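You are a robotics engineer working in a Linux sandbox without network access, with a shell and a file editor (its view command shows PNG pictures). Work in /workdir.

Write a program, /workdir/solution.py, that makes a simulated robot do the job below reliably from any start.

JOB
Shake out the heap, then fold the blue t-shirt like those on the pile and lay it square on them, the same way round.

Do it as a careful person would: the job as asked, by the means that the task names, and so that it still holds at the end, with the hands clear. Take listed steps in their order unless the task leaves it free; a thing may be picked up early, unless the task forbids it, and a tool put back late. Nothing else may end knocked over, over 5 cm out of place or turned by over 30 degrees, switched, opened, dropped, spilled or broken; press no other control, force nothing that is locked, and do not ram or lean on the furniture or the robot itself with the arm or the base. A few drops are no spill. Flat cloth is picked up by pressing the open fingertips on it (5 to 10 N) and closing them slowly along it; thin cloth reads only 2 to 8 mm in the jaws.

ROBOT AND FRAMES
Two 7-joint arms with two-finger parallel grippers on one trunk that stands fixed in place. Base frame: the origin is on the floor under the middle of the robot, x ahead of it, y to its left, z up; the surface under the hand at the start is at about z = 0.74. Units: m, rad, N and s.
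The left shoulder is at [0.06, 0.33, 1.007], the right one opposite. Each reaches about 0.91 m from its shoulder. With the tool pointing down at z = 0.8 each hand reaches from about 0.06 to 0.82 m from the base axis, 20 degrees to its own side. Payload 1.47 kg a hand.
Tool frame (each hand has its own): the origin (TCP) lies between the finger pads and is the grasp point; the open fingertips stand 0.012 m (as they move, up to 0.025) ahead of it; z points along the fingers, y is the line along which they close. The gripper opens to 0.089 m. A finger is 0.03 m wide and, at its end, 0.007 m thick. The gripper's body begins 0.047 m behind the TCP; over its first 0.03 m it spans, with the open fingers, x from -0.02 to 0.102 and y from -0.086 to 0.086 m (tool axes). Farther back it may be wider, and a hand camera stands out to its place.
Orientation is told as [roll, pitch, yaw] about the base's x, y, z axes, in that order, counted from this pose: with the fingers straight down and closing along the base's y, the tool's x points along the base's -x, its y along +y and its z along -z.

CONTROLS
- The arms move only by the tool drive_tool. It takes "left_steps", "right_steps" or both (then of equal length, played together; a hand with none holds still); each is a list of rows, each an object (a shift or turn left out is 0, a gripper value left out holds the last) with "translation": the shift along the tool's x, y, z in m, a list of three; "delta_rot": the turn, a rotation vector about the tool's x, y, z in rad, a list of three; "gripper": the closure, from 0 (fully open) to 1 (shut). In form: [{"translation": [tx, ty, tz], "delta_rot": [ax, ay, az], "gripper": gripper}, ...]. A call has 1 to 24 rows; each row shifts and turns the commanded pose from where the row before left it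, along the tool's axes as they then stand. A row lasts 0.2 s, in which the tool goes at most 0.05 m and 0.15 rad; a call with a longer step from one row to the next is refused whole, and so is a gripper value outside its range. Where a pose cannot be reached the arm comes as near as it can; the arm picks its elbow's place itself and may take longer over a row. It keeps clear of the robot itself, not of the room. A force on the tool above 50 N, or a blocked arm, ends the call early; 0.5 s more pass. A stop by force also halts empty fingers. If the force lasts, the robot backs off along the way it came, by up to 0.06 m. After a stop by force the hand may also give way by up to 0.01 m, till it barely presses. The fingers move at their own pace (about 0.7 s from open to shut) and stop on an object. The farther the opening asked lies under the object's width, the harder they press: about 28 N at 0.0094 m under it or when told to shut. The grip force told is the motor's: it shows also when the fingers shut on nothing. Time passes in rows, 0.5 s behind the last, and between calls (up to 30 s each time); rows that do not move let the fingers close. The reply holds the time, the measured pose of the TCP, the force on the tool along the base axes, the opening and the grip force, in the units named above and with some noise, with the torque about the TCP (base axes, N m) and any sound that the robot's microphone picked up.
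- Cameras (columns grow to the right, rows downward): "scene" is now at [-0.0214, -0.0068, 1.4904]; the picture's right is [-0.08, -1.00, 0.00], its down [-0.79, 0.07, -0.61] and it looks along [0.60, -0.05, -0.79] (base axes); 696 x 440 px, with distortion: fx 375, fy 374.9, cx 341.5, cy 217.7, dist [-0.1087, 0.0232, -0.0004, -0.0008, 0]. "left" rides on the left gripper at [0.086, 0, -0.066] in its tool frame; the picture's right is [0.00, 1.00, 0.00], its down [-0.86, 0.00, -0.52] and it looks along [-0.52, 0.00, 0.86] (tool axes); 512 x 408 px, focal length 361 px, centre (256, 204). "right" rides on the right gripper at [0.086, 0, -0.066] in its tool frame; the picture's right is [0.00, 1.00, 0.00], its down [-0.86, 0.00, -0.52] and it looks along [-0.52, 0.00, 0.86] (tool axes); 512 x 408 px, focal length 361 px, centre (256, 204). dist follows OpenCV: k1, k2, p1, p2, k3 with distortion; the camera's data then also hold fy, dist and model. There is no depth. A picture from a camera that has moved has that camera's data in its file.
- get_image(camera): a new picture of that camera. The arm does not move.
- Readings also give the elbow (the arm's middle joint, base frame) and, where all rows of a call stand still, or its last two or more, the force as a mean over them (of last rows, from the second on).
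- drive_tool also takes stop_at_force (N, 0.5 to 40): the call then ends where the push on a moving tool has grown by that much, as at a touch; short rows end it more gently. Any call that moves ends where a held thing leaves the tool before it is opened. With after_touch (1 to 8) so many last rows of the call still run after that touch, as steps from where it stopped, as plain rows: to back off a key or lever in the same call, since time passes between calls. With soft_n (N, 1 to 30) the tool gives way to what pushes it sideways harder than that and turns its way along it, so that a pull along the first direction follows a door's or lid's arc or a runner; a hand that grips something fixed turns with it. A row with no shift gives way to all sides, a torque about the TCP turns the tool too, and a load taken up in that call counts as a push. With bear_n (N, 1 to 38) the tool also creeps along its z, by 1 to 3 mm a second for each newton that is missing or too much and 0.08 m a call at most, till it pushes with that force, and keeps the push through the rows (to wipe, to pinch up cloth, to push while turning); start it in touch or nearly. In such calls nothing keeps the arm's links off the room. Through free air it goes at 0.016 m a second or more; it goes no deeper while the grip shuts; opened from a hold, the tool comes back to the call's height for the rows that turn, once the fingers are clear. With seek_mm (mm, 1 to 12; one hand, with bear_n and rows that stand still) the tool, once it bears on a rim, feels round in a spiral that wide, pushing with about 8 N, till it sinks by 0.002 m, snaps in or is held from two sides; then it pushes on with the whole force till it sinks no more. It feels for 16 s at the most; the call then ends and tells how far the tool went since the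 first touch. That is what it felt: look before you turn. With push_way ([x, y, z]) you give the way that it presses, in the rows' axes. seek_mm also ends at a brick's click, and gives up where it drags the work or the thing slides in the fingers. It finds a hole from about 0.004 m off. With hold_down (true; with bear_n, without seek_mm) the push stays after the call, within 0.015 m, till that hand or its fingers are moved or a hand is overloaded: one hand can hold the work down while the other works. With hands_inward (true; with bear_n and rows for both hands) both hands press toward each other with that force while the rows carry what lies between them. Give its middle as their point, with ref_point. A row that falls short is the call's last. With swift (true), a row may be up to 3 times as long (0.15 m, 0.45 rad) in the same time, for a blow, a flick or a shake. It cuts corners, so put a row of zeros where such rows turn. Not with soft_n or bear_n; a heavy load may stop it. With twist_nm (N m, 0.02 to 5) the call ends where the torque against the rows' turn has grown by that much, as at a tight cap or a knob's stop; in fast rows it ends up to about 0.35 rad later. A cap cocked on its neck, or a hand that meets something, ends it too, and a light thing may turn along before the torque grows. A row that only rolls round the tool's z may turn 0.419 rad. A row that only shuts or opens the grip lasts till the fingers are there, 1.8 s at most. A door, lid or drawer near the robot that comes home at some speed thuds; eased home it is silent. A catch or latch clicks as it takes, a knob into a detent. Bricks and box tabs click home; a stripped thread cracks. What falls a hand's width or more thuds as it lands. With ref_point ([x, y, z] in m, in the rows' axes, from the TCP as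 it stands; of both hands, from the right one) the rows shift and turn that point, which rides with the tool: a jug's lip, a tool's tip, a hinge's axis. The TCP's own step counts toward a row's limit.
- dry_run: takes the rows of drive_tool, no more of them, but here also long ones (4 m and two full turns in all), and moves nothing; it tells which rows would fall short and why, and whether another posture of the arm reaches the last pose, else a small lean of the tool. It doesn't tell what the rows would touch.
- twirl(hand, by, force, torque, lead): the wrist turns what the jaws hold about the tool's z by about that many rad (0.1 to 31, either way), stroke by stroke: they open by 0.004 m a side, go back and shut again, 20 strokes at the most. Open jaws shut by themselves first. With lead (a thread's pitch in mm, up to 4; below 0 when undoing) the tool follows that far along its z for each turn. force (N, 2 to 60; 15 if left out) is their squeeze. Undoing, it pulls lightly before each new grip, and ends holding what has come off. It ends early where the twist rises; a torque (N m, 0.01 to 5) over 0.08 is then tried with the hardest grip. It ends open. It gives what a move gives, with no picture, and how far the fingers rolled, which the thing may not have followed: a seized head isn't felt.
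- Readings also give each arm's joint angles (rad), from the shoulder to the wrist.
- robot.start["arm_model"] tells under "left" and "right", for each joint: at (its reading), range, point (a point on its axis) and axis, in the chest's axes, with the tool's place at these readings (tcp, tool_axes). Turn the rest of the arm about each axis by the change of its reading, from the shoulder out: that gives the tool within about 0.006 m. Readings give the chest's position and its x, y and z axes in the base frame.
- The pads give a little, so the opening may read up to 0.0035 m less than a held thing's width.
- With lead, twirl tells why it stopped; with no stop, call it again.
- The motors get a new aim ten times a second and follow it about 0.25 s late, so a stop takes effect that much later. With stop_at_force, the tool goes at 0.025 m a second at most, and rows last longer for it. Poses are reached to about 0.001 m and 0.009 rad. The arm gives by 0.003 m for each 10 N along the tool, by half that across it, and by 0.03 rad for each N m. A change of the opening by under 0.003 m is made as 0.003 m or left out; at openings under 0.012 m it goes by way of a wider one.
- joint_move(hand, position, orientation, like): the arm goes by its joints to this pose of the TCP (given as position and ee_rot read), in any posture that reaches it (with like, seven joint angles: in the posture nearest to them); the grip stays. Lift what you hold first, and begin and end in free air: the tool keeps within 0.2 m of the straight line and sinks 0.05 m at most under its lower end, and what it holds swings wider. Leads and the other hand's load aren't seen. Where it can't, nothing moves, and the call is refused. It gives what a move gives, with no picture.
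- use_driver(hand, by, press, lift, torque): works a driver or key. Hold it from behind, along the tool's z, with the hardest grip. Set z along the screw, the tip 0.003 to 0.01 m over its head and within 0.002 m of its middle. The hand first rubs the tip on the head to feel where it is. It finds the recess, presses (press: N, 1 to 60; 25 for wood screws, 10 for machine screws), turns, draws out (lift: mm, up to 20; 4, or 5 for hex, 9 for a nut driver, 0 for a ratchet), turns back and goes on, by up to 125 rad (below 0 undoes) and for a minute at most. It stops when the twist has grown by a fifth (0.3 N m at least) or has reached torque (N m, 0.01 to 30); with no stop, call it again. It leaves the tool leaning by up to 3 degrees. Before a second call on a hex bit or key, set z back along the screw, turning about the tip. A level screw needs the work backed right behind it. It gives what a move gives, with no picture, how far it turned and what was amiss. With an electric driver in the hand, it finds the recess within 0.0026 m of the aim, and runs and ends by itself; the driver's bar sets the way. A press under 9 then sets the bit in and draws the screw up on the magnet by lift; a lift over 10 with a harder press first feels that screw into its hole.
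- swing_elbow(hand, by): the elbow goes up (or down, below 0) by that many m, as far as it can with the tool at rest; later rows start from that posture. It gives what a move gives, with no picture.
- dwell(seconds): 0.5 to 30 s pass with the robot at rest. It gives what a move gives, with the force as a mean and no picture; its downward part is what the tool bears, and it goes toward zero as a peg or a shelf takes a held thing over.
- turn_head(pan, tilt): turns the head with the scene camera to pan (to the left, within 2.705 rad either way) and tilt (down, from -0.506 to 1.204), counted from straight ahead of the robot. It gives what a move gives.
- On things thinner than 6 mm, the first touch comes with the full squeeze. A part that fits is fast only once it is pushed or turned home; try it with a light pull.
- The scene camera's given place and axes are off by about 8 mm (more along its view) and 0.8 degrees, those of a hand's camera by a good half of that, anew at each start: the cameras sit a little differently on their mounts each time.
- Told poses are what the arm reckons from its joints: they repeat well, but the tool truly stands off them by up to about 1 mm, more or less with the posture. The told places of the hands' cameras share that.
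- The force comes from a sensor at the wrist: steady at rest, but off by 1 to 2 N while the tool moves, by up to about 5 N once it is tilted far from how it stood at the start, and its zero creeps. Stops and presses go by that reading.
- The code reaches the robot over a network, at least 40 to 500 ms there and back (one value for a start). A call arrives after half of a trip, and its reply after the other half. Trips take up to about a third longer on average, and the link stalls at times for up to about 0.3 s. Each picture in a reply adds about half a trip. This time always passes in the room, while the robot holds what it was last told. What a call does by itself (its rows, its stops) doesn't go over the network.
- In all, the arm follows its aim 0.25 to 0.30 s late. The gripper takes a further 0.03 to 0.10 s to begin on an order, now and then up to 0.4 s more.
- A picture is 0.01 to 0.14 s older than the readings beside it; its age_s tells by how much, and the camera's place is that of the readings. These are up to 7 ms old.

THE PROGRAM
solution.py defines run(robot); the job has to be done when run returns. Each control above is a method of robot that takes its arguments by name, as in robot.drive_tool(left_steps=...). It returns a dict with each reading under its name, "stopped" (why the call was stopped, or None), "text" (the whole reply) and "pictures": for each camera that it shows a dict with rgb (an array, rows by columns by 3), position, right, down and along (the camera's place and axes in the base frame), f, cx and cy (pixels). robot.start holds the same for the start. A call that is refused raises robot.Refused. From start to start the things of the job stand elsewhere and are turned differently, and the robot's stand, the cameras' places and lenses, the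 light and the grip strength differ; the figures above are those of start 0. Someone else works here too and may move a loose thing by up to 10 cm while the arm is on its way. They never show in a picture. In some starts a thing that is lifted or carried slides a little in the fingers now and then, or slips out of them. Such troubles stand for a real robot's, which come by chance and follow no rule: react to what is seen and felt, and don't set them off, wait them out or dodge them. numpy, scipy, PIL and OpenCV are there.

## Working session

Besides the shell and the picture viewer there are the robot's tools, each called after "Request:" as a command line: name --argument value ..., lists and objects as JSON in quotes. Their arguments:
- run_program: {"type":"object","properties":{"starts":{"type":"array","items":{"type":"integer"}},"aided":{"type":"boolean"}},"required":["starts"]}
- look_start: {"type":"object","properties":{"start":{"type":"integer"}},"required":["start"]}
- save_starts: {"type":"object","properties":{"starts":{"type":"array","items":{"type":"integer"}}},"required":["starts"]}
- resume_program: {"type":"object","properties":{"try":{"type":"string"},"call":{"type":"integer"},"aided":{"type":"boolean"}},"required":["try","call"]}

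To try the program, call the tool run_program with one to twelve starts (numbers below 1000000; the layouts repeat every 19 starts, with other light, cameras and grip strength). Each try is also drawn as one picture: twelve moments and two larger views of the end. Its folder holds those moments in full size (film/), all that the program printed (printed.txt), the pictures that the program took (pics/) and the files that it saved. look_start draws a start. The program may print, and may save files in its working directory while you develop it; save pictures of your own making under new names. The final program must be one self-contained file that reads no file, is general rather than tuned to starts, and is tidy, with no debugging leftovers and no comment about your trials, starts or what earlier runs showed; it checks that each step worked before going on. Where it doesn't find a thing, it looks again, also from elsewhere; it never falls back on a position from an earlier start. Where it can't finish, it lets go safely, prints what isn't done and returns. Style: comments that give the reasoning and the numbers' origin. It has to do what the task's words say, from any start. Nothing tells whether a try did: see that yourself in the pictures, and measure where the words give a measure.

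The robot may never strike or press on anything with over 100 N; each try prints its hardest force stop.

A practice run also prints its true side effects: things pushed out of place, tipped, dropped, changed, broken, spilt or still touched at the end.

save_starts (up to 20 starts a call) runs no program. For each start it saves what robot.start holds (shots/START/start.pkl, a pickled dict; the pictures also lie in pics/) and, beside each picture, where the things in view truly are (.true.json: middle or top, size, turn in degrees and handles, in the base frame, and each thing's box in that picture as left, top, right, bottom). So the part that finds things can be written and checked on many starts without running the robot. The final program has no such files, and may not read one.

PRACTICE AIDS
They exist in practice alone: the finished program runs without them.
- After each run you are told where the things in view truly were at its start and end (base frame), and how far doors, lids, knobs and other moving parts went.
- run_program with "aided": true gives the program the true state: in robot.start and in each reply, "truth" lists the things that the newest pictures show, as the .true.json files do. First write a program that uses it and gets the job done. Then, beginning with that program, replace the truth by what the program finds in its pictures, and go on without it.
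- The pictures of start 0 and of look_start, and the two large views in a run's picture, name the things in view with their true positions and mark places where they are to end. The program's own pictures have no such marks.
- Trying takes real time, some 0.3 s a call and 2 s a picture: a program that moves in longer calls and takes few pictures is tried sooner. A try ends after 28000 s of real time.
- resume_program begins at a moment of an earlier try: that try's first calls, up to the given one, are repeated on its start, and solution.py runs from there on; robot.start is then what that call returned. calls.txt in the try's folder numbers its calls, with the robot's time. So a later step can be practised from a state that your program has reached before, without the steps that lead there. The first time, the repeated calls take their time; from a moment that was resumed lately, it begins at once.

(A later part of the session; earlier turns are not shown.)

```bash
cd /workdir; ls runs | tail -30; cat lg.sh; for s in 134 146; do echo == $s; grep -n -B8 -A3 '!!.*50\|!! .*force' runs/035_start$s/log.txt | grep -v 'as much as' | cut -c1-230 | tail -40; done
```

```text
033_start106
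033_start107
033_start108
033_start109
033_start110
033_start111
034_start114
034_start115
034_start116
034_start119
034_start120
034_start121
034_start122
034_start123
034_start124
034_start127
034_start128
034_start130
035_start133
035_start134
035_start136
035_start137
035_start139
035_start143
035_start144
035_start146
035_start148
035_start150
035_start151
035_start152
#!/bin/bash
# lg.sh run [pattern]: short digest of the logs
for d in $(ls -d /workdir/runs/$1_start* | sort -t t -k3 -n); do echo "== ${d##*start}: $(grep -E "${2:-SETBACK|STEP|VERDICT|^table|  slope|halved\? .* len 0.[12]|PUSH |VARIANT|!! .*(short|blocked)}" $d/log.txt | cut -c1-130 | sed 's/^ *//; s/Place.*//' | tr '\n' '|')"; done
== 134
225-   t=394.6/3733 | l [0.627, 0.125, 0.808] tn -0.77 ln 0.00 e 2 F [-2.3, -0.8, 0.3] w 3.6 | r [0.36, -0.151, 0.81] tn -0.77 ln 0.00 e 2 F [0.8, 0.2, -0.8] w 5.9
226-   t=398.1/3797 | l [0.549, 0.212, 1.299] tn -0.17 ln 0.36 e 1 F [-2.0, -1.0, 0.2] w 3.6 | r [0.549, -0.153, 1.3] tn 0.24 ln 0.40 e 1 F [0.1, -0.1, -0.8] w 5.3
227-   t=401.4/3848 | l [0.55, 0.212, 1.299] tn -0.17 ln 0.36 e 1 F [-1.3, -1.7, -0.6] w 3.6 | r [0.55, -0.153, 1.299] tn 0.24 ln 0.40 e 1 F [0.1, 0.4, -1.0] w 5.3
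228-   t=403.5/3883 | l [0.55, 0.237, 1.299] tn -0.13 ln 0.35 e 153 F [-1.2, -3.8, -0.3] w 3.6 | r [0.549, -0.163, 1.3] tn 0.22 ln 0.40 e 67 F [0.2, 2.7, -0.9] w 5.3
230-  taut 0.385 -> 0.4
231-   t=409.0/3963 | l [0.496, 0.228, 0.82] tn -0.14 ln 0.01 e 1 F [-1.9, -1.6, 0.8] w 3.6 | r [0.494, -0.163, 0.819] tn 0.22 ln 0.00 e 3 F [0.0, 1.4, -0.3] w 5.3
232-   t=410.3/3980 | l [0.39, 0.229, 0.769] tn -0.14 ln 0.00 e 1 F [-1.3, -1.9, 0.3] w 3.6 | r [0.389, -0.164, 0.769] tn 0.22 ln 0.00 e 4 F [-0.1, 1.3, -0.6] w 5.3
--
242-   t=426.4/4053 | l [0.679, 0.171, 0.741] tn 0.09 ln 0.01 e 4 F [-1.6, -0.3, 2.9] w 39.9 | r [0.706, -0.122, 0.741] tn 0.09 ln 0.00 e 4 F [-0.7, -0.6, 6.6] w 40.9
243-   t=427.3/4067 | l [0.68, 0.17, 0.741] tn 0.09 ln 0.01 e 5 F [-2.6, -0.2, 5.4] w 39.6 | r [0.706, -0.122, 0.741] tn 0.09 ln 0.01 e 4 F [-0.7, -0.5, 6.7] w 40.3
244-   t=428.1/4079 | l [0.68, 0.17, 0.741] tn 0.09 ln 0.01 e 6 F [-2.7, -0.5, 6.8] w 39.9 | r [0.706, -0.122, 0.741] tn 0.09 ln 0.01 e 4 F [-0.8, -0.5, 6.7] w 40.3
245-   t=429.9/4115 | l [0.68, 0.167, 0.742] tn 0.09 ln 0.01 e 5 F [-1.3, -2.9, 5.9] w 3.6 | r [0.706, -0.12, 0.742] tn 0.09 ln 0.01 e 5 F [0.3, 2.1, 5.9] w 3.6
246-   t=430.9/4138 | l [0.678, 0.17, 0.809] tn 0.09 ln 0.00 e 2 F [-1.9, -1.7, -0.2] w 3.6 | r [0.705, -0.123, 0.807] tn 0.09 ln 0.00 e 3 F [-0.1, 1.5, -0.9] w 3.6
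247-   t=434.7/4200 | l [0.55, 0.167, 1.299] tn -0.22 ln 0.40 e 1 F [-1.5, -1.4, -0.1] w 3.6 | r [0.551, -0.105, 1.297] tn 0.29 ln 0.44 e 3 F [0.0, -0.2, -0.8] w 3.6
248-   t=438.0/4240 | l [0.549, 0.168, 1.3] tn -0.22 ln 0.40 e 2 F [-1.5, -1.8, 0.1] w 3.6 | r [0.551, -0.104, 1.297] tn 0.30 ln 0.44 e 3 F [0.1, -0.1, -0.8] w 3.6
249-   t=439.8/4261 | l [0.549, 0.184, 1.299] tn -0.19 ln 0.39 e 205 F [-1.1, -4.2, -0.5] w 3.6 | r [0.55, -0.112, 1.297] tn 0.28 ln 0.43 e 118 F [0.0, 2.5, -0.8] w 3.6
251-  taut 0.293 -> 0.296
252-   t=440.6/4272 | l [0.549, 0.173, 1.263] tn -0.21 ln 0.29 e 4 F [-2.6, -2.5, 1.1] w 3.6 | r [0.549, -0.113, 1.262] tn 0.29 ln 0.33 e 3 F [-1.1, 1.2, 0.3] w 3.6
253-  print share 0.0
--
290-   t=507.0/4969 | l [0.368, -0.246, 0.809] tn -0.21 ln 0.70 e 6 F [-0.3, -1.2, 1.3] w 3.6 | r [0.547, -0.29, 0.812] tn -0.21 ln 0.05 e 2 F [-0.2, -0.6, -0.2] w 5.0
291-   t=508.8/4999 | l [0.368, -0.245, 0.809] tn -0.21 ln 0.70 e 6 F [-0.5, -1.1, 0.8] w 29.7 | r [0.547, -0.29, 0.812] tn -0.21 ln 0.05 e 2 F [0.1, -0.6, -0.3] w 29.7
292-   t=510.4/5016 | l [0.399, -0.155, 0.973] tn -0.21 ln 0.70 e 6 F [-0.5, -1.3, 1.5] w 29.7 | r [0.546, -0.296, 1.012] tn -0.21 ln 0.05 e 3 F [-0.1, -0.6, -0.9] w 29.7
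293-   park left 513.2 [-0.637, -0.014, 0.079, 1.662, 0.0, 1.494, 0.005]
294-   park right 514.5 [-0.543, -0.012, -0.019, 1.658, 0.0, 1.497, -0.002]
295-STEP fold_onto_pile
296-   t=519.0/5033 | r [0.438, -0.267, 0.818] tn 1.36 ln 0.00 e 3 F [-0.1, -0.5, -0.3] w 44.9
297-   t=520.8/5087 | r [0.44, -0.267, 0.8] tn 1.36 ln 0.01 e 13 F [-0.4, -0.5, 3.9] w 44.9
299-   t=522.7/5110 | r [0.436, -0.269, 0.888] tn 1.36 ln 0.00 e 2 F [0.0, -0.6, -0.4] w 44.9
300-   t=526.2/5119 | r [0.367, -0.282, 0.819] tn -0.21 ln 0.01 e 1 F [0.3, -0.6, -0.3] w 44.9
301-   t=528.1/5153 | r [0.368, -0.282, 0.798] tn -0.21 ln 0.01 e 11 F [-0.4, -0.8, 3.2] w 44.9
303-   t=529.9/5172 | r [0.367, -0.283, 0.888] tn -0.21 ln 0.00 e 1 F [-0.2, -0.5, -0.4] w 44.9
304-   t=531.5/5180 | r [0.348, -0.377, 0.819] tn -0.21 ln 0.01 e 2 F [-0.3, -0.6, -0.1] w 44.9
305-   t=533.5/5212 | r [0.349, -0.377, 0.797] tn -0.21 ln 0.01 e 10 F [-0.4, -0.4, 3.5] w 44.9
307-   t=534.6/5224 | r [0.347, -0.376, 0.887] tn -0.21 ln 0.00 e 2 F [-0.1, -0.8, -0.6] w 44.9
308-   t=538.0/5232 | r [0.404, -0.418, 0.818] tn 1.36 ln 0.01 e 2 F [0.0, -0.4, -0.6] w 44.9
309-   t=539.9/5266 | r [0.405, -0.419, 0.799] tn 1.36 ln 0.01 e 11 F [-0.8, -0.1, 3.2] w 44.9
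311-   t=541.0/5283 | r [0.403, -0.417, 0.887] tn 1.36 ln 0.00 e 3 F [0.0, -0.8, -0.5] w 44.9
312-   t=544.8/5288 | r [0.405, -0.341, 1.097] tn -0.21 ln 0.54 e 2 F [0.2, -0.9, -0.5] w 88.4
313-FINAL
== 146
304-   t=620.0/6045 | l [0.654, 0.169, 0.81] tn -0.63 ln 0.01 e 1 F [-0.2, -0.4, -0.4] w 4.0 | r [0.371, -0.215, 0.81] tn -0.63 ln 0.00 e 2 F [-0.4, 0.3, -0.2] w 1.6
305-   t=624.3/6245 | l [0.553, 0.261, 1.3] tn -0.09 ln 0.36 e 3 F [0.8, -0.4, 0.0] w 4.0 | r [0.55, -0.197, 1.299] tn 0.18 ln 0.40 e 2 F [-0.3, -0.1, -0.4] w 1.6
306-   t=627.7/6461 | l [0.553, 0.261, 1.3] tn -0.09 ln 0.36 e 3 F [0.7, -0.4, -0.2] w 4.0 | r [0.55, -0.197, 1.299] tn 0.18 ln 0.40 e 2 F [-0.9, -0.3, -0.4] w 1.6
307-   t=630.9/6542 | l [0.553, 0.307, 1.299] tn -0.03 ln 0.35 e 48 F [0.9, -2.9, 0.2] w 4.0 | r [0.55, -0.23, 1.3] tn 0.13 ln 0.38 e 35 F [-0.4, 2.5, 0.1] w 1.6
309-  taut 0.475 -> 0.537
310-   t=636.7/6585 | l [0.495, 0.308, 0.821] tn -0.02 ln 0.00 e 2 F [0.4, -1.8, -0.4] w 4.0 | r [0.494, -0.222, 0.82] tn 0.15 ln 0.00 e 4 F [0.3, 1.7, 0.3] w 1.6
311-   t=638.2/6598 | l [0.389, 0.308, 0.771] tn -0.02 ln 0.00 e 1 F [0.0, -1.7, -0.1] w 4.0 | r [0.388, -0.222, 0.77] tn 0.15 ln 0.01 e 5 F [-0.6, 1.4, 0.3] w 1.6
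--
321-   t=657.1/6653 | l [0.696, 0.221, 0.741] tn -0.10 ln 0.01 e 3 F [-0.2, 0.4, 5.2] w 39.6 | r [0.664, -0.08, 0.741] tn -0.10 ln 0.01 e 3 F [-1.0, -0.4, 2.8] w 39.6
322-   t=658.3/6663 | l [0.696, 0.221, 0.741] tn -0.10 ln 0.01 e 4 F [-0.1, 0.4, 5.0] w 39.6 | r [0.664, -0.08, 0.741] tn -0.10 ln 0.01 e 4 F [-1.5, -0.3, 3.9] w 39.6
323-   t=659.4/6673 | l [0.696, 0.221, 0.741] tn -0.10 ln 0.01 e 4 F [-0.1, 0.3, 5.4] w 40.0 | r [0.665, -0.079, 0.741] tn -0.10 ln 0.01 e 5 F [-1.7, -0.6, 4.9] w 40.0
324-   t=661.3/6690 | l [0.696, 0.219, 0.742] tn -0.10 ln 0.00 e 3 F [-0.2, -1.3, 5.0] w 3.6 | r [0.664, -0.077, 0.742] tn -0.09 ln 0.01 e 6 F [-0.5, 1.4, 3.1] w 4.3
325-   t=662.6/6702 | l [0.694, 0.22, 0.809] tn -0.10 ln 0.00 e 1 F [-0.3, -2.0, -0.5] w 3.6 | r [0.663, -0.08, 0.811] tn -0.10 ln 0.01 e 3 F [-0.5, 1.9, -0.5] w 4.3
326-   t=666.7/6733 | l [0.551, 0.172, 1.299] tn -0.21 ln 0.40 e 1 F [1.1, -0.7, -0.1] w 3.6 | r [0.55, -0.112, 1.301] tn 0.29 ln 0.44 e 2 F [-0.4, 0.2, -0.2] w 4.3
327-   t=670.9/6760 | l [0.549, 0.171, 1.3] tn -0.21 ln 0.40 e 2 F [0.7, -0.2, -0.2] w 3.6 | r [0.549, -0.112, 1.301] tn 0.29 ln 0.44 e 2 F [-0.6, 0.3, -0.4] w 4.3
328-   t=672.8/6773 | l [0.548, 0.184, 1.3] tn -0.20 ln 0.40 e 180 F [1.3, -2.8, 0.0] w 3.6 | r [0.548, -0.121, 1.302] tn 0.28 ln 0.44 e 135 F [-0.7, 2.7, -0.6] w 4.3
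330-  taut 0.301 -> 0.305
331-   t=673.9/6781 | l [0.548, 0.177, 1.262] tn -0.20 ln 0.28 e 3 F [-0.1, -2.0, 0.9] w 3.6 | r [0.549, -0.118, 1.263] tn 0.28 ln 0.33 e 4 F [-2.0, 1.4, 1.9] w 4.3
332-  print share 0.0
--
369-   t=749.3/7264 | l [0.399, -0.268, 0.815] tn -0.12 ln 0.70 e 3 F [1.6, 3.6, -0.9] w 4.0 | r [0.587, -0.296, 0.814] tn -0.12 ln 0.05 e 2 F [-2.0, 0.0, 0.2] w 5.6
370-   t=751.5/7286 | l [0.399, -0.267, 0.815] tn -0.12 ln 0.70 e 3 F [0.6, 3.6, -1.3] w 30.1 | r [0.587, -0.295, 0.813] tn -0.12 ln 0.05 e 2 F [-0.4, -0.2, 0.0] w 29.5
371-   t=754.2/7301 | l [0.422, -0.174, 0.979] tn -0.12 ln 0.70 e 3 F [0.6, 3.5, -1.1] w 30.1 | r [0.586, -0.302, 1.013] tn -0.12 ln 0.05 e 2 F [-0.5, -0.3, 0.0] w 29.5
372-   park left 757.3 [-0.604, -0.012, 0.045, 1.658, 0.003, 1.496, 0.002]
373-   park right 759.5 [-0.538, -0.017, -0.017, 1.667, 0.002, 1.487, 0.003]
374-STEP fold_onto_pile
375-   t=765.5/7322 | r [0.474, -0.284, 0.821] tn 1.45 ln 0.00 e 3 F [-0.2, -0.2, 0.2] w 44.5
376-   t=767.8/7342 | r [0.475, -0.284, 0.802] tn 1.45 ln 0.01 e 14 F [-0.9, -0.3, 3.6] w 44.5
378-   t=769.1/7353 | r [0.473, -0.284, 0.888] tn 1.46 ln 0.01 e 3 F [-0.3, -0.1, -0.2] w 44.5
379-   t=772.8/7361 | r [0.406, -0.304, 0.819] tn -0.11 ln 0.01 e 1 F [-0.4, 0.1, 0.5] w 44.8
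380-   t=774.9/7380 | r [0.407, -0.304, 0.8] tn -0.11 ln 0.01 e 12 F [-1.4, -0.1, 4.0] w 44.8
382-   t=776.3/7392 | r [0.406, -0.303, 0.889] tn -0.12 ln 0.00 e 2 F [-0.7, -0.1, 0.1] w 44.5
383-   t=778.8/7404 | r [0.395, -0.397, 0.818] tn -0.12 ln 0.01 e 2 F [-0.5, -0.6, 0.5] w 44.8
384-   t=780.9/7427 | r [0.395, -0.397, 0.801] tn -0.12 ln 0.01 e 13 F [-0.3, 0.1, 3.4] w 44.8
386-   t=783.0/7440 | r [0.396, -0.398, 0.888] tn -0.12 ln 0.00 e 1 F [-0.5, -0.3, 0.1] w 44.5
387-   t=786.7/7446 | r [0.457, -0.436, 0.819] tn 1.45 ln 0.00 e 1 F [0.0, -0.2, 0.1] w 44.5
388-   t=788.8/7464 | r [0.457, -0.436, 0.8] tn 1.45 ln 0.01 e 12 F [-0.3, -0.1, 3.2] w 44.5
390-   t=790.1/7474 | r [0.455, -0.435, 0.887] tn 1.45 ln 0.00 e 3 F [-0.9, -0.3, -0.6] w 44.5
391-   t=794.2/7479 | r [0.451, -0.357, 1.098] tn -0.12 ln 0.54 e 2 F [-0.4, -0.4, 0.1] w 88.7
392-FINAL
```

```bash
cd /workdir; for s in 133 134 136 137 139 144 146 150 151 152; do echo == $s; grep -E '^(STEP|SETBACK|VERDICT|PUSH)' runs/035_start$s/log.txt | cut -c1-80 | tr '\n' ';' | sed 's/STEP //g'; echo; done
```

```text
== 133
draw_out;spread_by_hem;fold_in_half;fold_onto_pile;VERDICT None;fetch;fetch;SETBACK the left hand has no cloth;draw_out;spread_by_hem;fold_in_half;fold_onto_pile;VERDICT the shirt on the pile is pleated;
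== 134
draw_out;spread_by_hem;fold_in_half;fold_onto_pile;VERDICT None;SETBACK the left hand has no cloth;SETBACK the left hand has no cloth;draw_out;SETBACK stopped in row 1 (left hand): the force on the tool passed its limit at ;open_by_corners;spread_by_hem;fold_in_half;fold_onto_pile;VERDICT None;
== 136
draw_out;spread_by_hem;fold_in_half;fold_onto_pile;VERDICT None;fetch;fetch;SETBACK stopped in row 1 (left hand): the arm was blocked; the commanded pose is;draw_out;SETBACK stopped in row 2 (left hand): the held thing left the tool; the commande;draw_out;spread_by_hem;fold_in_half;fold_onto_pile;VERDICT None;
== 137
draw_out;spread_by_hem;fold_in_half;fold_onto_pile;VERDICT None;SETBACK the left hand has no cloth;draw_out;open_by_corners;spread_by_hem;fold_in_half;fold_onto_pile;SETBACK stopped in row 2 (right hand): the held thing left the tool; the command;VERDICT None;
== 139
draw_out;spread_by_hem;fold_in_half;PUSH 0.17;fold_onto_pile;fold_onto_pile;VERDICT None;SETBACK the left hand has no cloth;SETBACK the left hand has no cloth;SETBACK the left hand has no cloth;fetch;draw_out;spread_by_hem;fold_in_half;fold_onto_pile;VERDICT None;
== 144
draw_out;spread_by_hem;fold_in_half;PUSH 0.09;fold_onto_pile;fold_onto_pile;VERDICT None;SETBACK the left hand has no cloth;draw_out;draw_out;open_by_corners;open_by_corners;open_by_corners;spread_by_hem;spread_by_hem;spread_by_hem;draw_out;draw_out;draw_out;draw_out;draw_out;draw_out;draw_out;draw_out;draw_out;draw_out;draw_out;open_by_corners;draw_out;open_by_corners;open_by_corners;draw_out;draw_out;draw_out;open_by_corners;open_by_corners;spread_by_hem;open_by_corners;draw_out;open_by_corners;spread_by_hem;
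== 146
draw_out;spread_by_hem;fold_in_half;fold_onto_pile;VERDICT None;SETBACK the left hand has no cloth;SETBACK the left hand has no cloth;SETBACK the left hand has no cloth;fetch;draw_out;open_by_corners;draw_out;SETBACK stopped in row 1 (right hand): the force on the tool passed its limit at;open_by_corners;spread_by_hem;fold_in_half;fold_onto_pile;VERDICT None;
== 150
draw_out;spread_by_hem;fold_in_half;fold_onto_pile;VERDICT None;SETBACK the left hand has no cloth;SETBACK the left hand has no cloth;SETBACK the left hand has no cloth;fetch;SETBACK the shirt's other end cannot be taken;SETBACK the left hand has no cloth;draw_out;open_by_corners;spread_by_hem;open_by_corners;fold_in_half;fold_onto_pile;VERDICT None;
== 151
draw_out;spread_by_hem;fold_in_half;fold_onto_pile;VERDICT None;SETBACK the left hand has no cloth;SETBACK the left hand has no cloth;SETBACK the left hand has no cloth;fetch;draw_out;spread_by_hem;fold_in_half;fold_onto_pile;VERDICT None;
== 152
draw_out;spread_by_hem;fold_in_half;fold_onto_pile;VERDICT None;draw_out;open_by_corners;open_by_corners;spread_by_hem;fold_in_half;fold_onto_pile;VERDICT the shirt on the pile is pleated;
```

```bash
cd /workdir; for s in 134 146 136 137; do echo == $s; grep -B6 -E '^SETBACK stopped' runs/035_start$s/log.txt | cut -c1-200; done; echo; for s in 139 151; do echo == $s;  grep -B7 -E '^SETBACK the left' runs/035_start$s/log.txt | cut -c1-160 | head -24; done; cat st.py
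```

```text
== 134
  TRUTH [[0.394, 0.348, 0.742], [0.572, 0.161, 0.742], [0.329, -0.154, 0.741], [0.647, 0.132, 0.741]] neck [0.512, -0.118, 0.742] top 0.786 open 0.55
  halved? slope -53.2 crease -0.068 len 0.262 rough 0.0028 ang -43.7
STATE area 0.099 hem 0.82
   t=372.3/3536 | l [0.627, 0.123, 0.762] tn -0.76 ln 0.01 e 2 F [-1.4, 0.0, 1.1] w 39.9 | r [0.363, -0.158, 0.761] tn -0.76 ln 0.01 e 3 F [0.1, -0.4, -0.4] w 40.3
   t=373.3/3546 | l [0.628, 0.122, 0.742] tn -0.76 ln 0.01 e 4 F [-1.1, -0.2, 2.5] w 40.3 | r [0.368, -0.156, 0.743] tn -0.76 ln 0.01 e 8 F [-0.7, -0.5, 2.7] w 39.6
   !! stopped in row 1 (left hand): the force on the tool passed its limit at 50 N (the readings are from after the stop); the commanded pose is now the measured one []
SETBACK stopped in row 1 (left hand): the force on the tool passed its limit at 50 N (the readings are from after the stop); the commanded pose is now the measured one
== 146
LOOK 14
  TRUTH [[0.4, 0.31, 0.757], [0.56, 0.091, 0.753], [0.37, -0.235, 0.751], [0.674, 0.196, 0.745]] neck [0.601, -0.08, 0.742] top 0.768 open 0.64
STATE area 0.115 hem 0.83
   t=593.2/5719 | l [0.657, 0.184, 0.765] tn -0.61 ln 0.00 e 2 F [0.2, 0.0, -0.2] w 39.2 | r [0.383, -0.215, 0.765] tn -0.61 ln 0.00 e 2 F [-0.3, -0.2, 0.1] w 40.3
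   t=594.5/5729 | l [0.655, 0.184, 0.744] tn -0.61 ln 0.01 e 7 F [0.0, 0.4, -0.4] w 39.2 | r [0.383, -0.216, 0.748] tn -0.61 ln 0.01 e 11 F [0.1, 0.2, 0.1] w 40.3
   !! stopped in row 1 (right hand): the force on the tool passed its limit at 50 N (the readings are from after the stop); the commanded pose is now the measured one []
SETBACK stopped in row 1 (right hand): the force on the tool passed its limit at 50 N (the readings are from after the stop); the commanded pose is now the measured one
== 136
LOOK 7
  TRUTH [[0.653, -0.008, 0.763], [0.522, 0.035, 0.742], [0.562, 0.036, 0.741], [0.787, 0.042, 0.79]] neck [0.659, 0.093, 0.757] top 0.812 open 0.21
STATE area 0.042 hem 0.8
   t=369.5/3988 | l [0.88, 0.068, 0.794] tn -0.74 ln 1.19 e 2 F [1.3, -1.3, -0.3] w 40.0
   t=372.4/4027 | l [0.88, 0.068, 0.755] tn -0.74 ln 1.19 e 7 F [1.0, -1.0, 0.2] w 40.0
   !! stopped in row 1 (left hand): the arm was blocked; the commanded pose is now the measured one []
SETBACK stopped in row 1 (left hand): the arm was blocked; the commanded pose is now the measured one
--
   t=471.1/5451 | l [0.362, 0.272, 0.739] tn 0.85 ln 0.00 e 3 F [0.6, -0.6, 5.0] w 39.6 | r [0.65, 0.013, 0.741] tn 0.85 ln 0.00 e 5 F [0.0, -0.5, 4.4] w 40.0
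   t=472.2/5465 | l [0.362, 0.272, 0.738] tn 0.85 ln 0.00 e 3 F [-0.2, -1.1, 4.8] w 40.0 | r [0.65, 0.013, 0.741] tn 0.85 ln 0.00 e 5 F [0.0, -0.5, 5.2] w 40.0
   t=473.4/5481 | l [0.362, 0.272, 0.737] tn 0.85 ln 0.00 e 3 F [0.4, -0.5, 4.8] w 40.0 | r [0.65, 0.013, 0.741] tn 0.85 ln 0.00 e 6 F [0.1, -0.6, 5.2] w 40.0
   t=475.0/5504 | l [0.362, 0.272, 0.741] tn 0.85 ln 0.01 e 5 F [-5.8, 1.5, 17.5] w 0.8 | r [0.649, 0.015, 0.742] tn 0.85 ln 0.01 e 5 F [-1.6, 1.6, 5.5] w 2.8
   t=476.5/5526 | l [0.361, 0.272, 0.808] tn 0.85 ln 0.01 e 3 F [0.3, -0.4, 0.4] w 0.0 | r [0.649, 0.012, 0.81] tn 0.85 ln 0.01 e 2 F [0.0, -0.1, 0.1] w 2.8
   !! stopped in row 2 (left hand): the held thing left the tool; the commanded pose is now the measured one []
SETBACK stopped in row 2 (left hand): the held thing left the tool; the commanded pose is now the measured one
== 137
   t=578.0/5929 | r [0.41, -0.256, 0.888] tn 1.45 ln 0.00 e 2 F [0.6, 0.2, 0.1] w 45.3
   t=581.8/5947 | r [0.342, -0.276, 0.818] tn -0.13 ln 0.00 e 3 F [0.4, 0.5, 0.3] w 45.3
   t=584.1/6012 | r [0.343, -0.275, 0.8] tn -0.12 ln 0.01 e 12 F [0.3, 0.7, 3.4] w 43.7
   !! stopped in row 1 (right hand): the force on the tool changed by as much as was asked; the commanded pose now lies on the row's line, as far along as the tool got []
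   t=585.6/6058 | r [0.342, -0.275, 0.887] tn -0.13 ln 0.01 e 3 F [0.4, 0.4, 0.2] w 45.0
   !! stopped in row 2 (right hand): the held thing left the tool; the commanded pose is now the measured one []
SETBACK stopped in row 2 (right hand): the held thing left the tool; the commanded pose is now the measured one

== 139
STATE area 0.029 hem 0.53
   t=321.5/3368 | l [0.85, 0.08, 0.797] tn -0.89 ln 0.80 e 4 F [-0.3, 0.3, -0.4] w 39.6
   t=324.2/3388 | l [0.85, 0.079, 0.751] tn -0.89 ln 0.80 e 4 F [0.2, 0.3, 1.7] w 39.6
   t=325.3/3400 | l [0.85, 0.079, 0.75] tn -0.89 ln 0.80 e 6 F [-0.9, 0.2, 3.7] w 39.6
   t=326.5/3414 | l [0.85, 0.079, 0.75] tn -0.89 ln 0.80 e 6 F [-1.8, 0.4, 5.1] w 39.6
   t=328.2/3432 | l [0.85, 0.08, 0.75] tn -0.89 ln 0.81 e 5 F [-1.5, 1.3, 3.8] w 0.0
   t=330.0/3443 | l [0.85, 0.079, 0.841] tn -0.89 ln 0.56 e 3 F [-0.3, -0.3, 0.3] w 0.0
SETBACK the left hand has no cloth
--
   t=351.4/3505 | l [0.816, 0.087, 0.749] tn -1.07 ln 0.72 e 4 F [-0.1, 0.3, 1.2] w 40.0
   !! stopped in row 1 (left hand): the force on the tool changed by as much as was asked; the commanded pose now lies on the row's line, as far along as the to
   t=352.5/3518 | l [0.816, 0.087, 0.749] tn -1.07 ln 0.72 e 2 F [-0.8, 0.5, 2.7] w 40.0
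   t=353.6/3532 | l [0.817, 0.087, 0.749] tn -1.07 ln 0.72 e 3 F [-1.9, 0.4, 4.2] w 40.0
   t=354.7/3548 | l [0.817, 0.087, 0.749] tn -1.07 ln 0.72 e 4 F [-2.5, 0.8, 5.1] w 40.0
   t=356.3/3571 | l [0.817, 0.087, 0.75] tn -1.07 ln 0.72 e 3 F [-0.4, 1.0, 4.4] w 0.0
   t=359.1/3584 | l [0.816, 0.087, 0.837] tn -1.07 ln 0.44 e 1 F [-0.1, 0.1, 0.1] w 0.0
SETBACK the left hand has no cloth
--
LOOK 8
  TRUTH [[0.738, 0.085, 0.742], [0.721, 0.052, 0.741], [0.658, -0.005, 0.741], [0.661, 0.04, 0.76]] neck [0.793, 0.048, 0.742] top 0.849 open 0.15
STATE area 0.029 hem 0.52
   t=377.5/3631 | l [0.811, 0.019, 0.793] tn 0.30 ln 0.73 e 3 F [-0.4, -0.3, -0.1] w 40.0
   t=380.3/3689 | l [0.811, 0.019, 0.75] tn 0.30 ln 0.73 e 5 F [0.2, -0.8, 5.4] w 40.0
   t=381.4/3714 | l [0.81, 0.018, 0.75] tn 0.30 ln 0.72 e 3 F [-1.2, -1.0, 4.0] w 0.0
== 151
STATE area 0.027 hem 0.6
   t=286.6/3138 | l [0.863, 0.063, 0.795] tn -0.80 ln 0.88 e 2 F [-0.8, 0.7, 0.6] w 40.0
   t=289.3/3163 | l [0.863, 0.063, 0.751] tn -0.80 ln 0.89 e 4 F [-1.2, 1.3, 4.0] w 40.0
   t=290.2/3172 | l [0.864, 0.063, 0.751] tn -0.80 ln 0.89 e 5 F [-2.5, 1.8, 5.0] w 40.3
   t=291.2/3181 | l [0.864, 0.063, 0.751] tn -0.80 ln 0.89 e 6 F [-3.5, 1.4, 6.0] w 40.3
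   t=292.2/3192 | l [0.863, 0.063, 0.751] tn -0.79 ln 0.89 e 4 F [-2.7, 1.0, 5.8] w 0.0
   t=294.0/3213 | l [0.863, 0.063, 0.841] tn -0.79 ln 0.69 e 2 F [0.1, 0.3, 1.1] w 0.0
SETBACK the left hand has no cloth
--
LOOK 6
  TRUTH [[0.714, 0.111, 0.741], [0.726, 0.064, 0.741], [0.645, -0.008, 0.741], [0.647, 0.086, 0.741]] neck [0.808, 0.059, 0.742] top 0.814 open 0.15
STATE area 0.027 hem 0.58
   t=312.1/3253 | l [0.837, 0.068, 0.794] tn -1.01 ln 0.87 e 1 F [-0.8, 0.4, 1.1] w 40.0
   t=314.7/3295 | l [0.837, 0.068, 0.752] tn -1.01 ln 0.89 e 5 F [-1.8, 0.2, 7.1] w 40.0
   t=316.3/3315 | l [0.837, 0.068, 0.752] tn -1.01 ln 0.88 e 4 F [-2.2, -0.2, 6.2] w 0.0
   t=318.3/3333 | l [0.837, 0.068, 0.838] tn -1.02 ln 0.56 e 2 F [-0.1, -0.5, 0.7] w 0.0
SETBACK the left hand has no cloth
--
   t=337.9/3397 | l [0.829, 0.07, 0.761] tn -1.14 ln 1.05 e 12 F [-0.6, 0.4, 3.7] w 40.0
   !! stopped in row 1 (left hand): the force on the tool changed by as much as was asked; the commanded pose now lies on the row's line, as far along as the to
   t=338.9/3411 | l [0.828, 0.07, 0.76] tn -1.14 ln 1.04 e 1 F [-0.6, -0.1, 4.1] w 40.0
   t=339.9/3426 | l [0.828, 0.07, 0.76] tn -1.14 ln 1.04 e 2 F [-0.2, -0.2, 5.1] w 40.0
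   t=340.9/3441 | l [0.828, 0.07, 0.759] tn -1.14 ln 1.04 e 2 F [0.1, -0.4, 6.7] w 40.0
   t=342.4/3464 | l [0.827, 0.07, 0.758] tn -1.14 ln 1.04 e 2 F [-1.1, -0.1, 1.9] w 0.0
import sys,glob,re
from PIL import Image,ImageDraw
# st.py run scale [starts] [first:last] : the looks of each start, one row each
run,sc=sys.argv[1],float(sys.argv[2])
ds=sorted(glob.glob(f'/workdir/runs/{run}_start*'),key=lambda d:int(d.split('start')[-1]))
if len(sys.argv)>3 and sys.argv[3]!='-': ds=[d for d in ds if d.split('start')[-1] in sys.argv[3].split(',')]
ims=[]
for d in ds:
    try: i=Image.open(d+'/steps.png')
    except Exception: continue
    if len(sys.argv)>4:
        n=i.width//430; a,b=[int(v) if v else None for v in sys.argv[4].split(':')]; r=range(n)[a:b]; i=i.crop((430*r.start,0,430*r.stop,360))
    if i.width==0: continue
    i=i.resize((int(i.width*sc),int(i.height*sc)),Image.LANCZOS); ImageDraw.Draw(i).text((3,i.height-14),d.split('_')[-1],fill=(0,255,255)); ims.append(i)
w=max(i.width for i in ims); c=max(1,1900//w); h=ims[0].height
W=Image.new('RGB',(w*min(c,len(ims)),h*((len(ims)+c-1)//c)))
for k,i in enumerate(ims): W.paste(i,((k%c)*w,(k//c)*h))
W.save('/workdir/pics/s.png'); print(W.size)
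```

```bash
cd /workdir; python3 st.py 035 0.6 134,139,146,150,151,144 4:9; ls -la pics/s.png
```

```text
(1290, 1296)
-rw-r--r-- 1 agent agent 2035802 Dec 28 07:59 pics/s.png
```

View /workdir/pics/s.png

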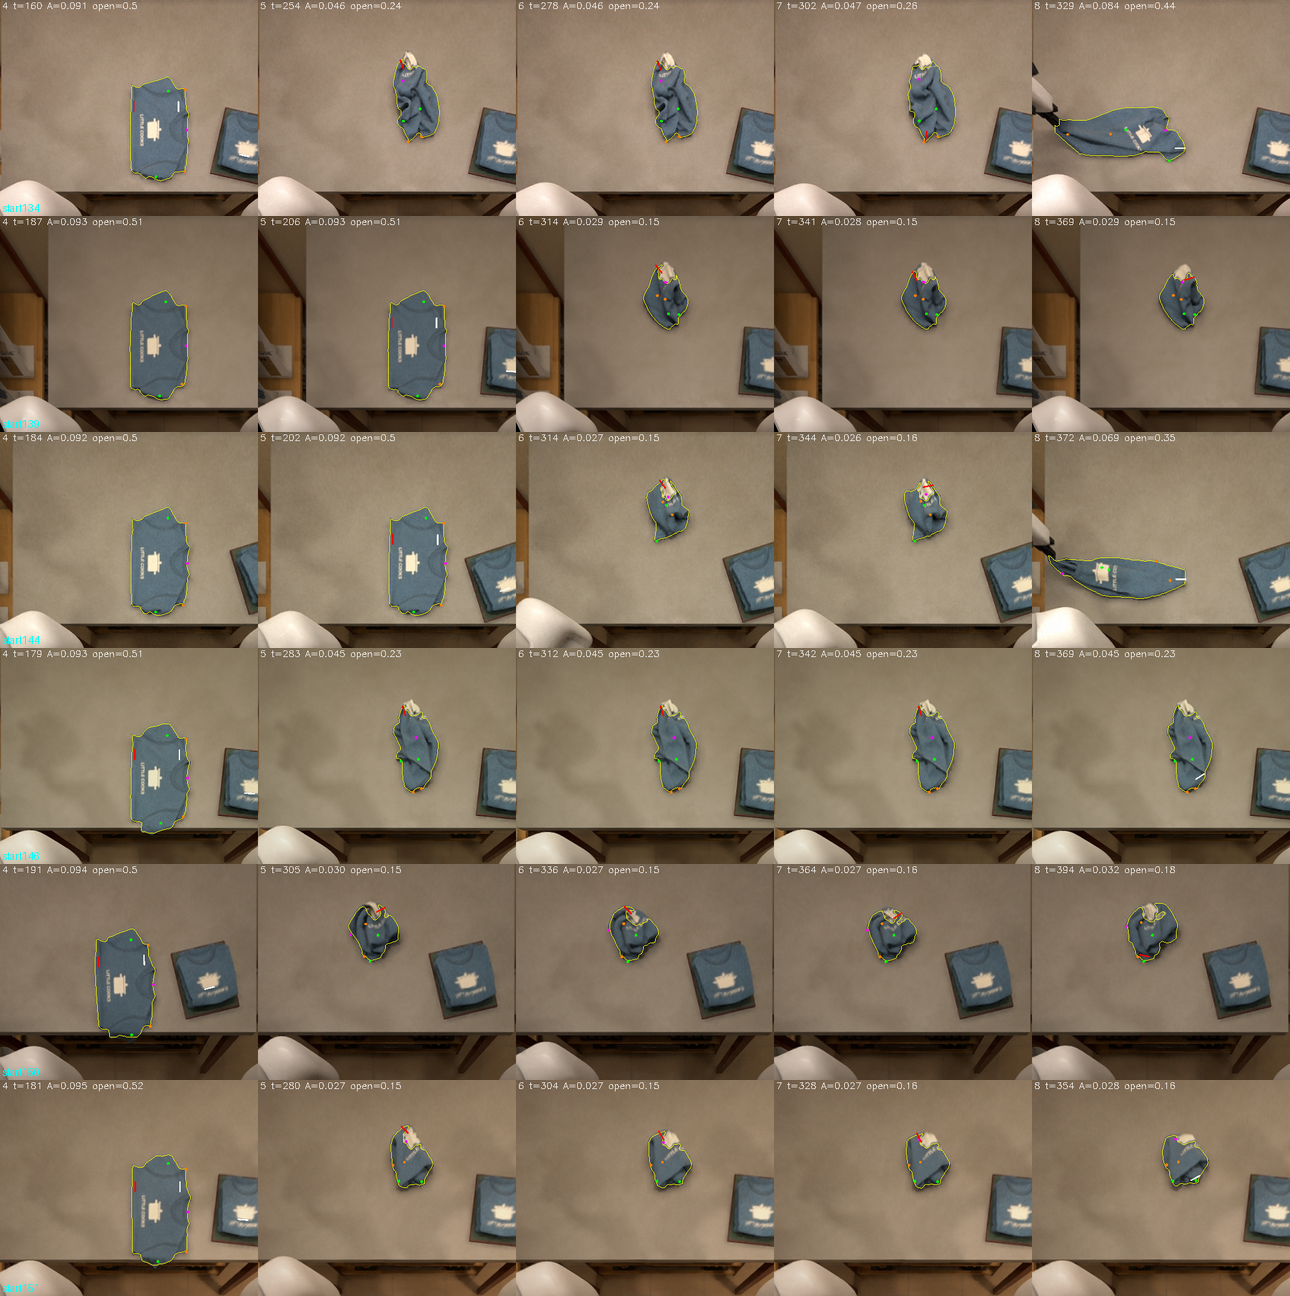

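```bash
cd /workdir; python3 - <<'E'
from PIL import Image
i=Image.open('runs/035_start144/steps.png'); n=i.width//430; print(n)
ks=list(range(8,min(n,44)))
W=Image.new('RGB',(6*280,6*234))
for j,k in enumerate(ks[:36]): W.paste(i.crop((430*k,0,430*k+430,360)).resize((280,234),Image.LANCZOS),((j%6)*280,(j//6)*234))
W.save('pics/s.png')
E
```

```text
58
```

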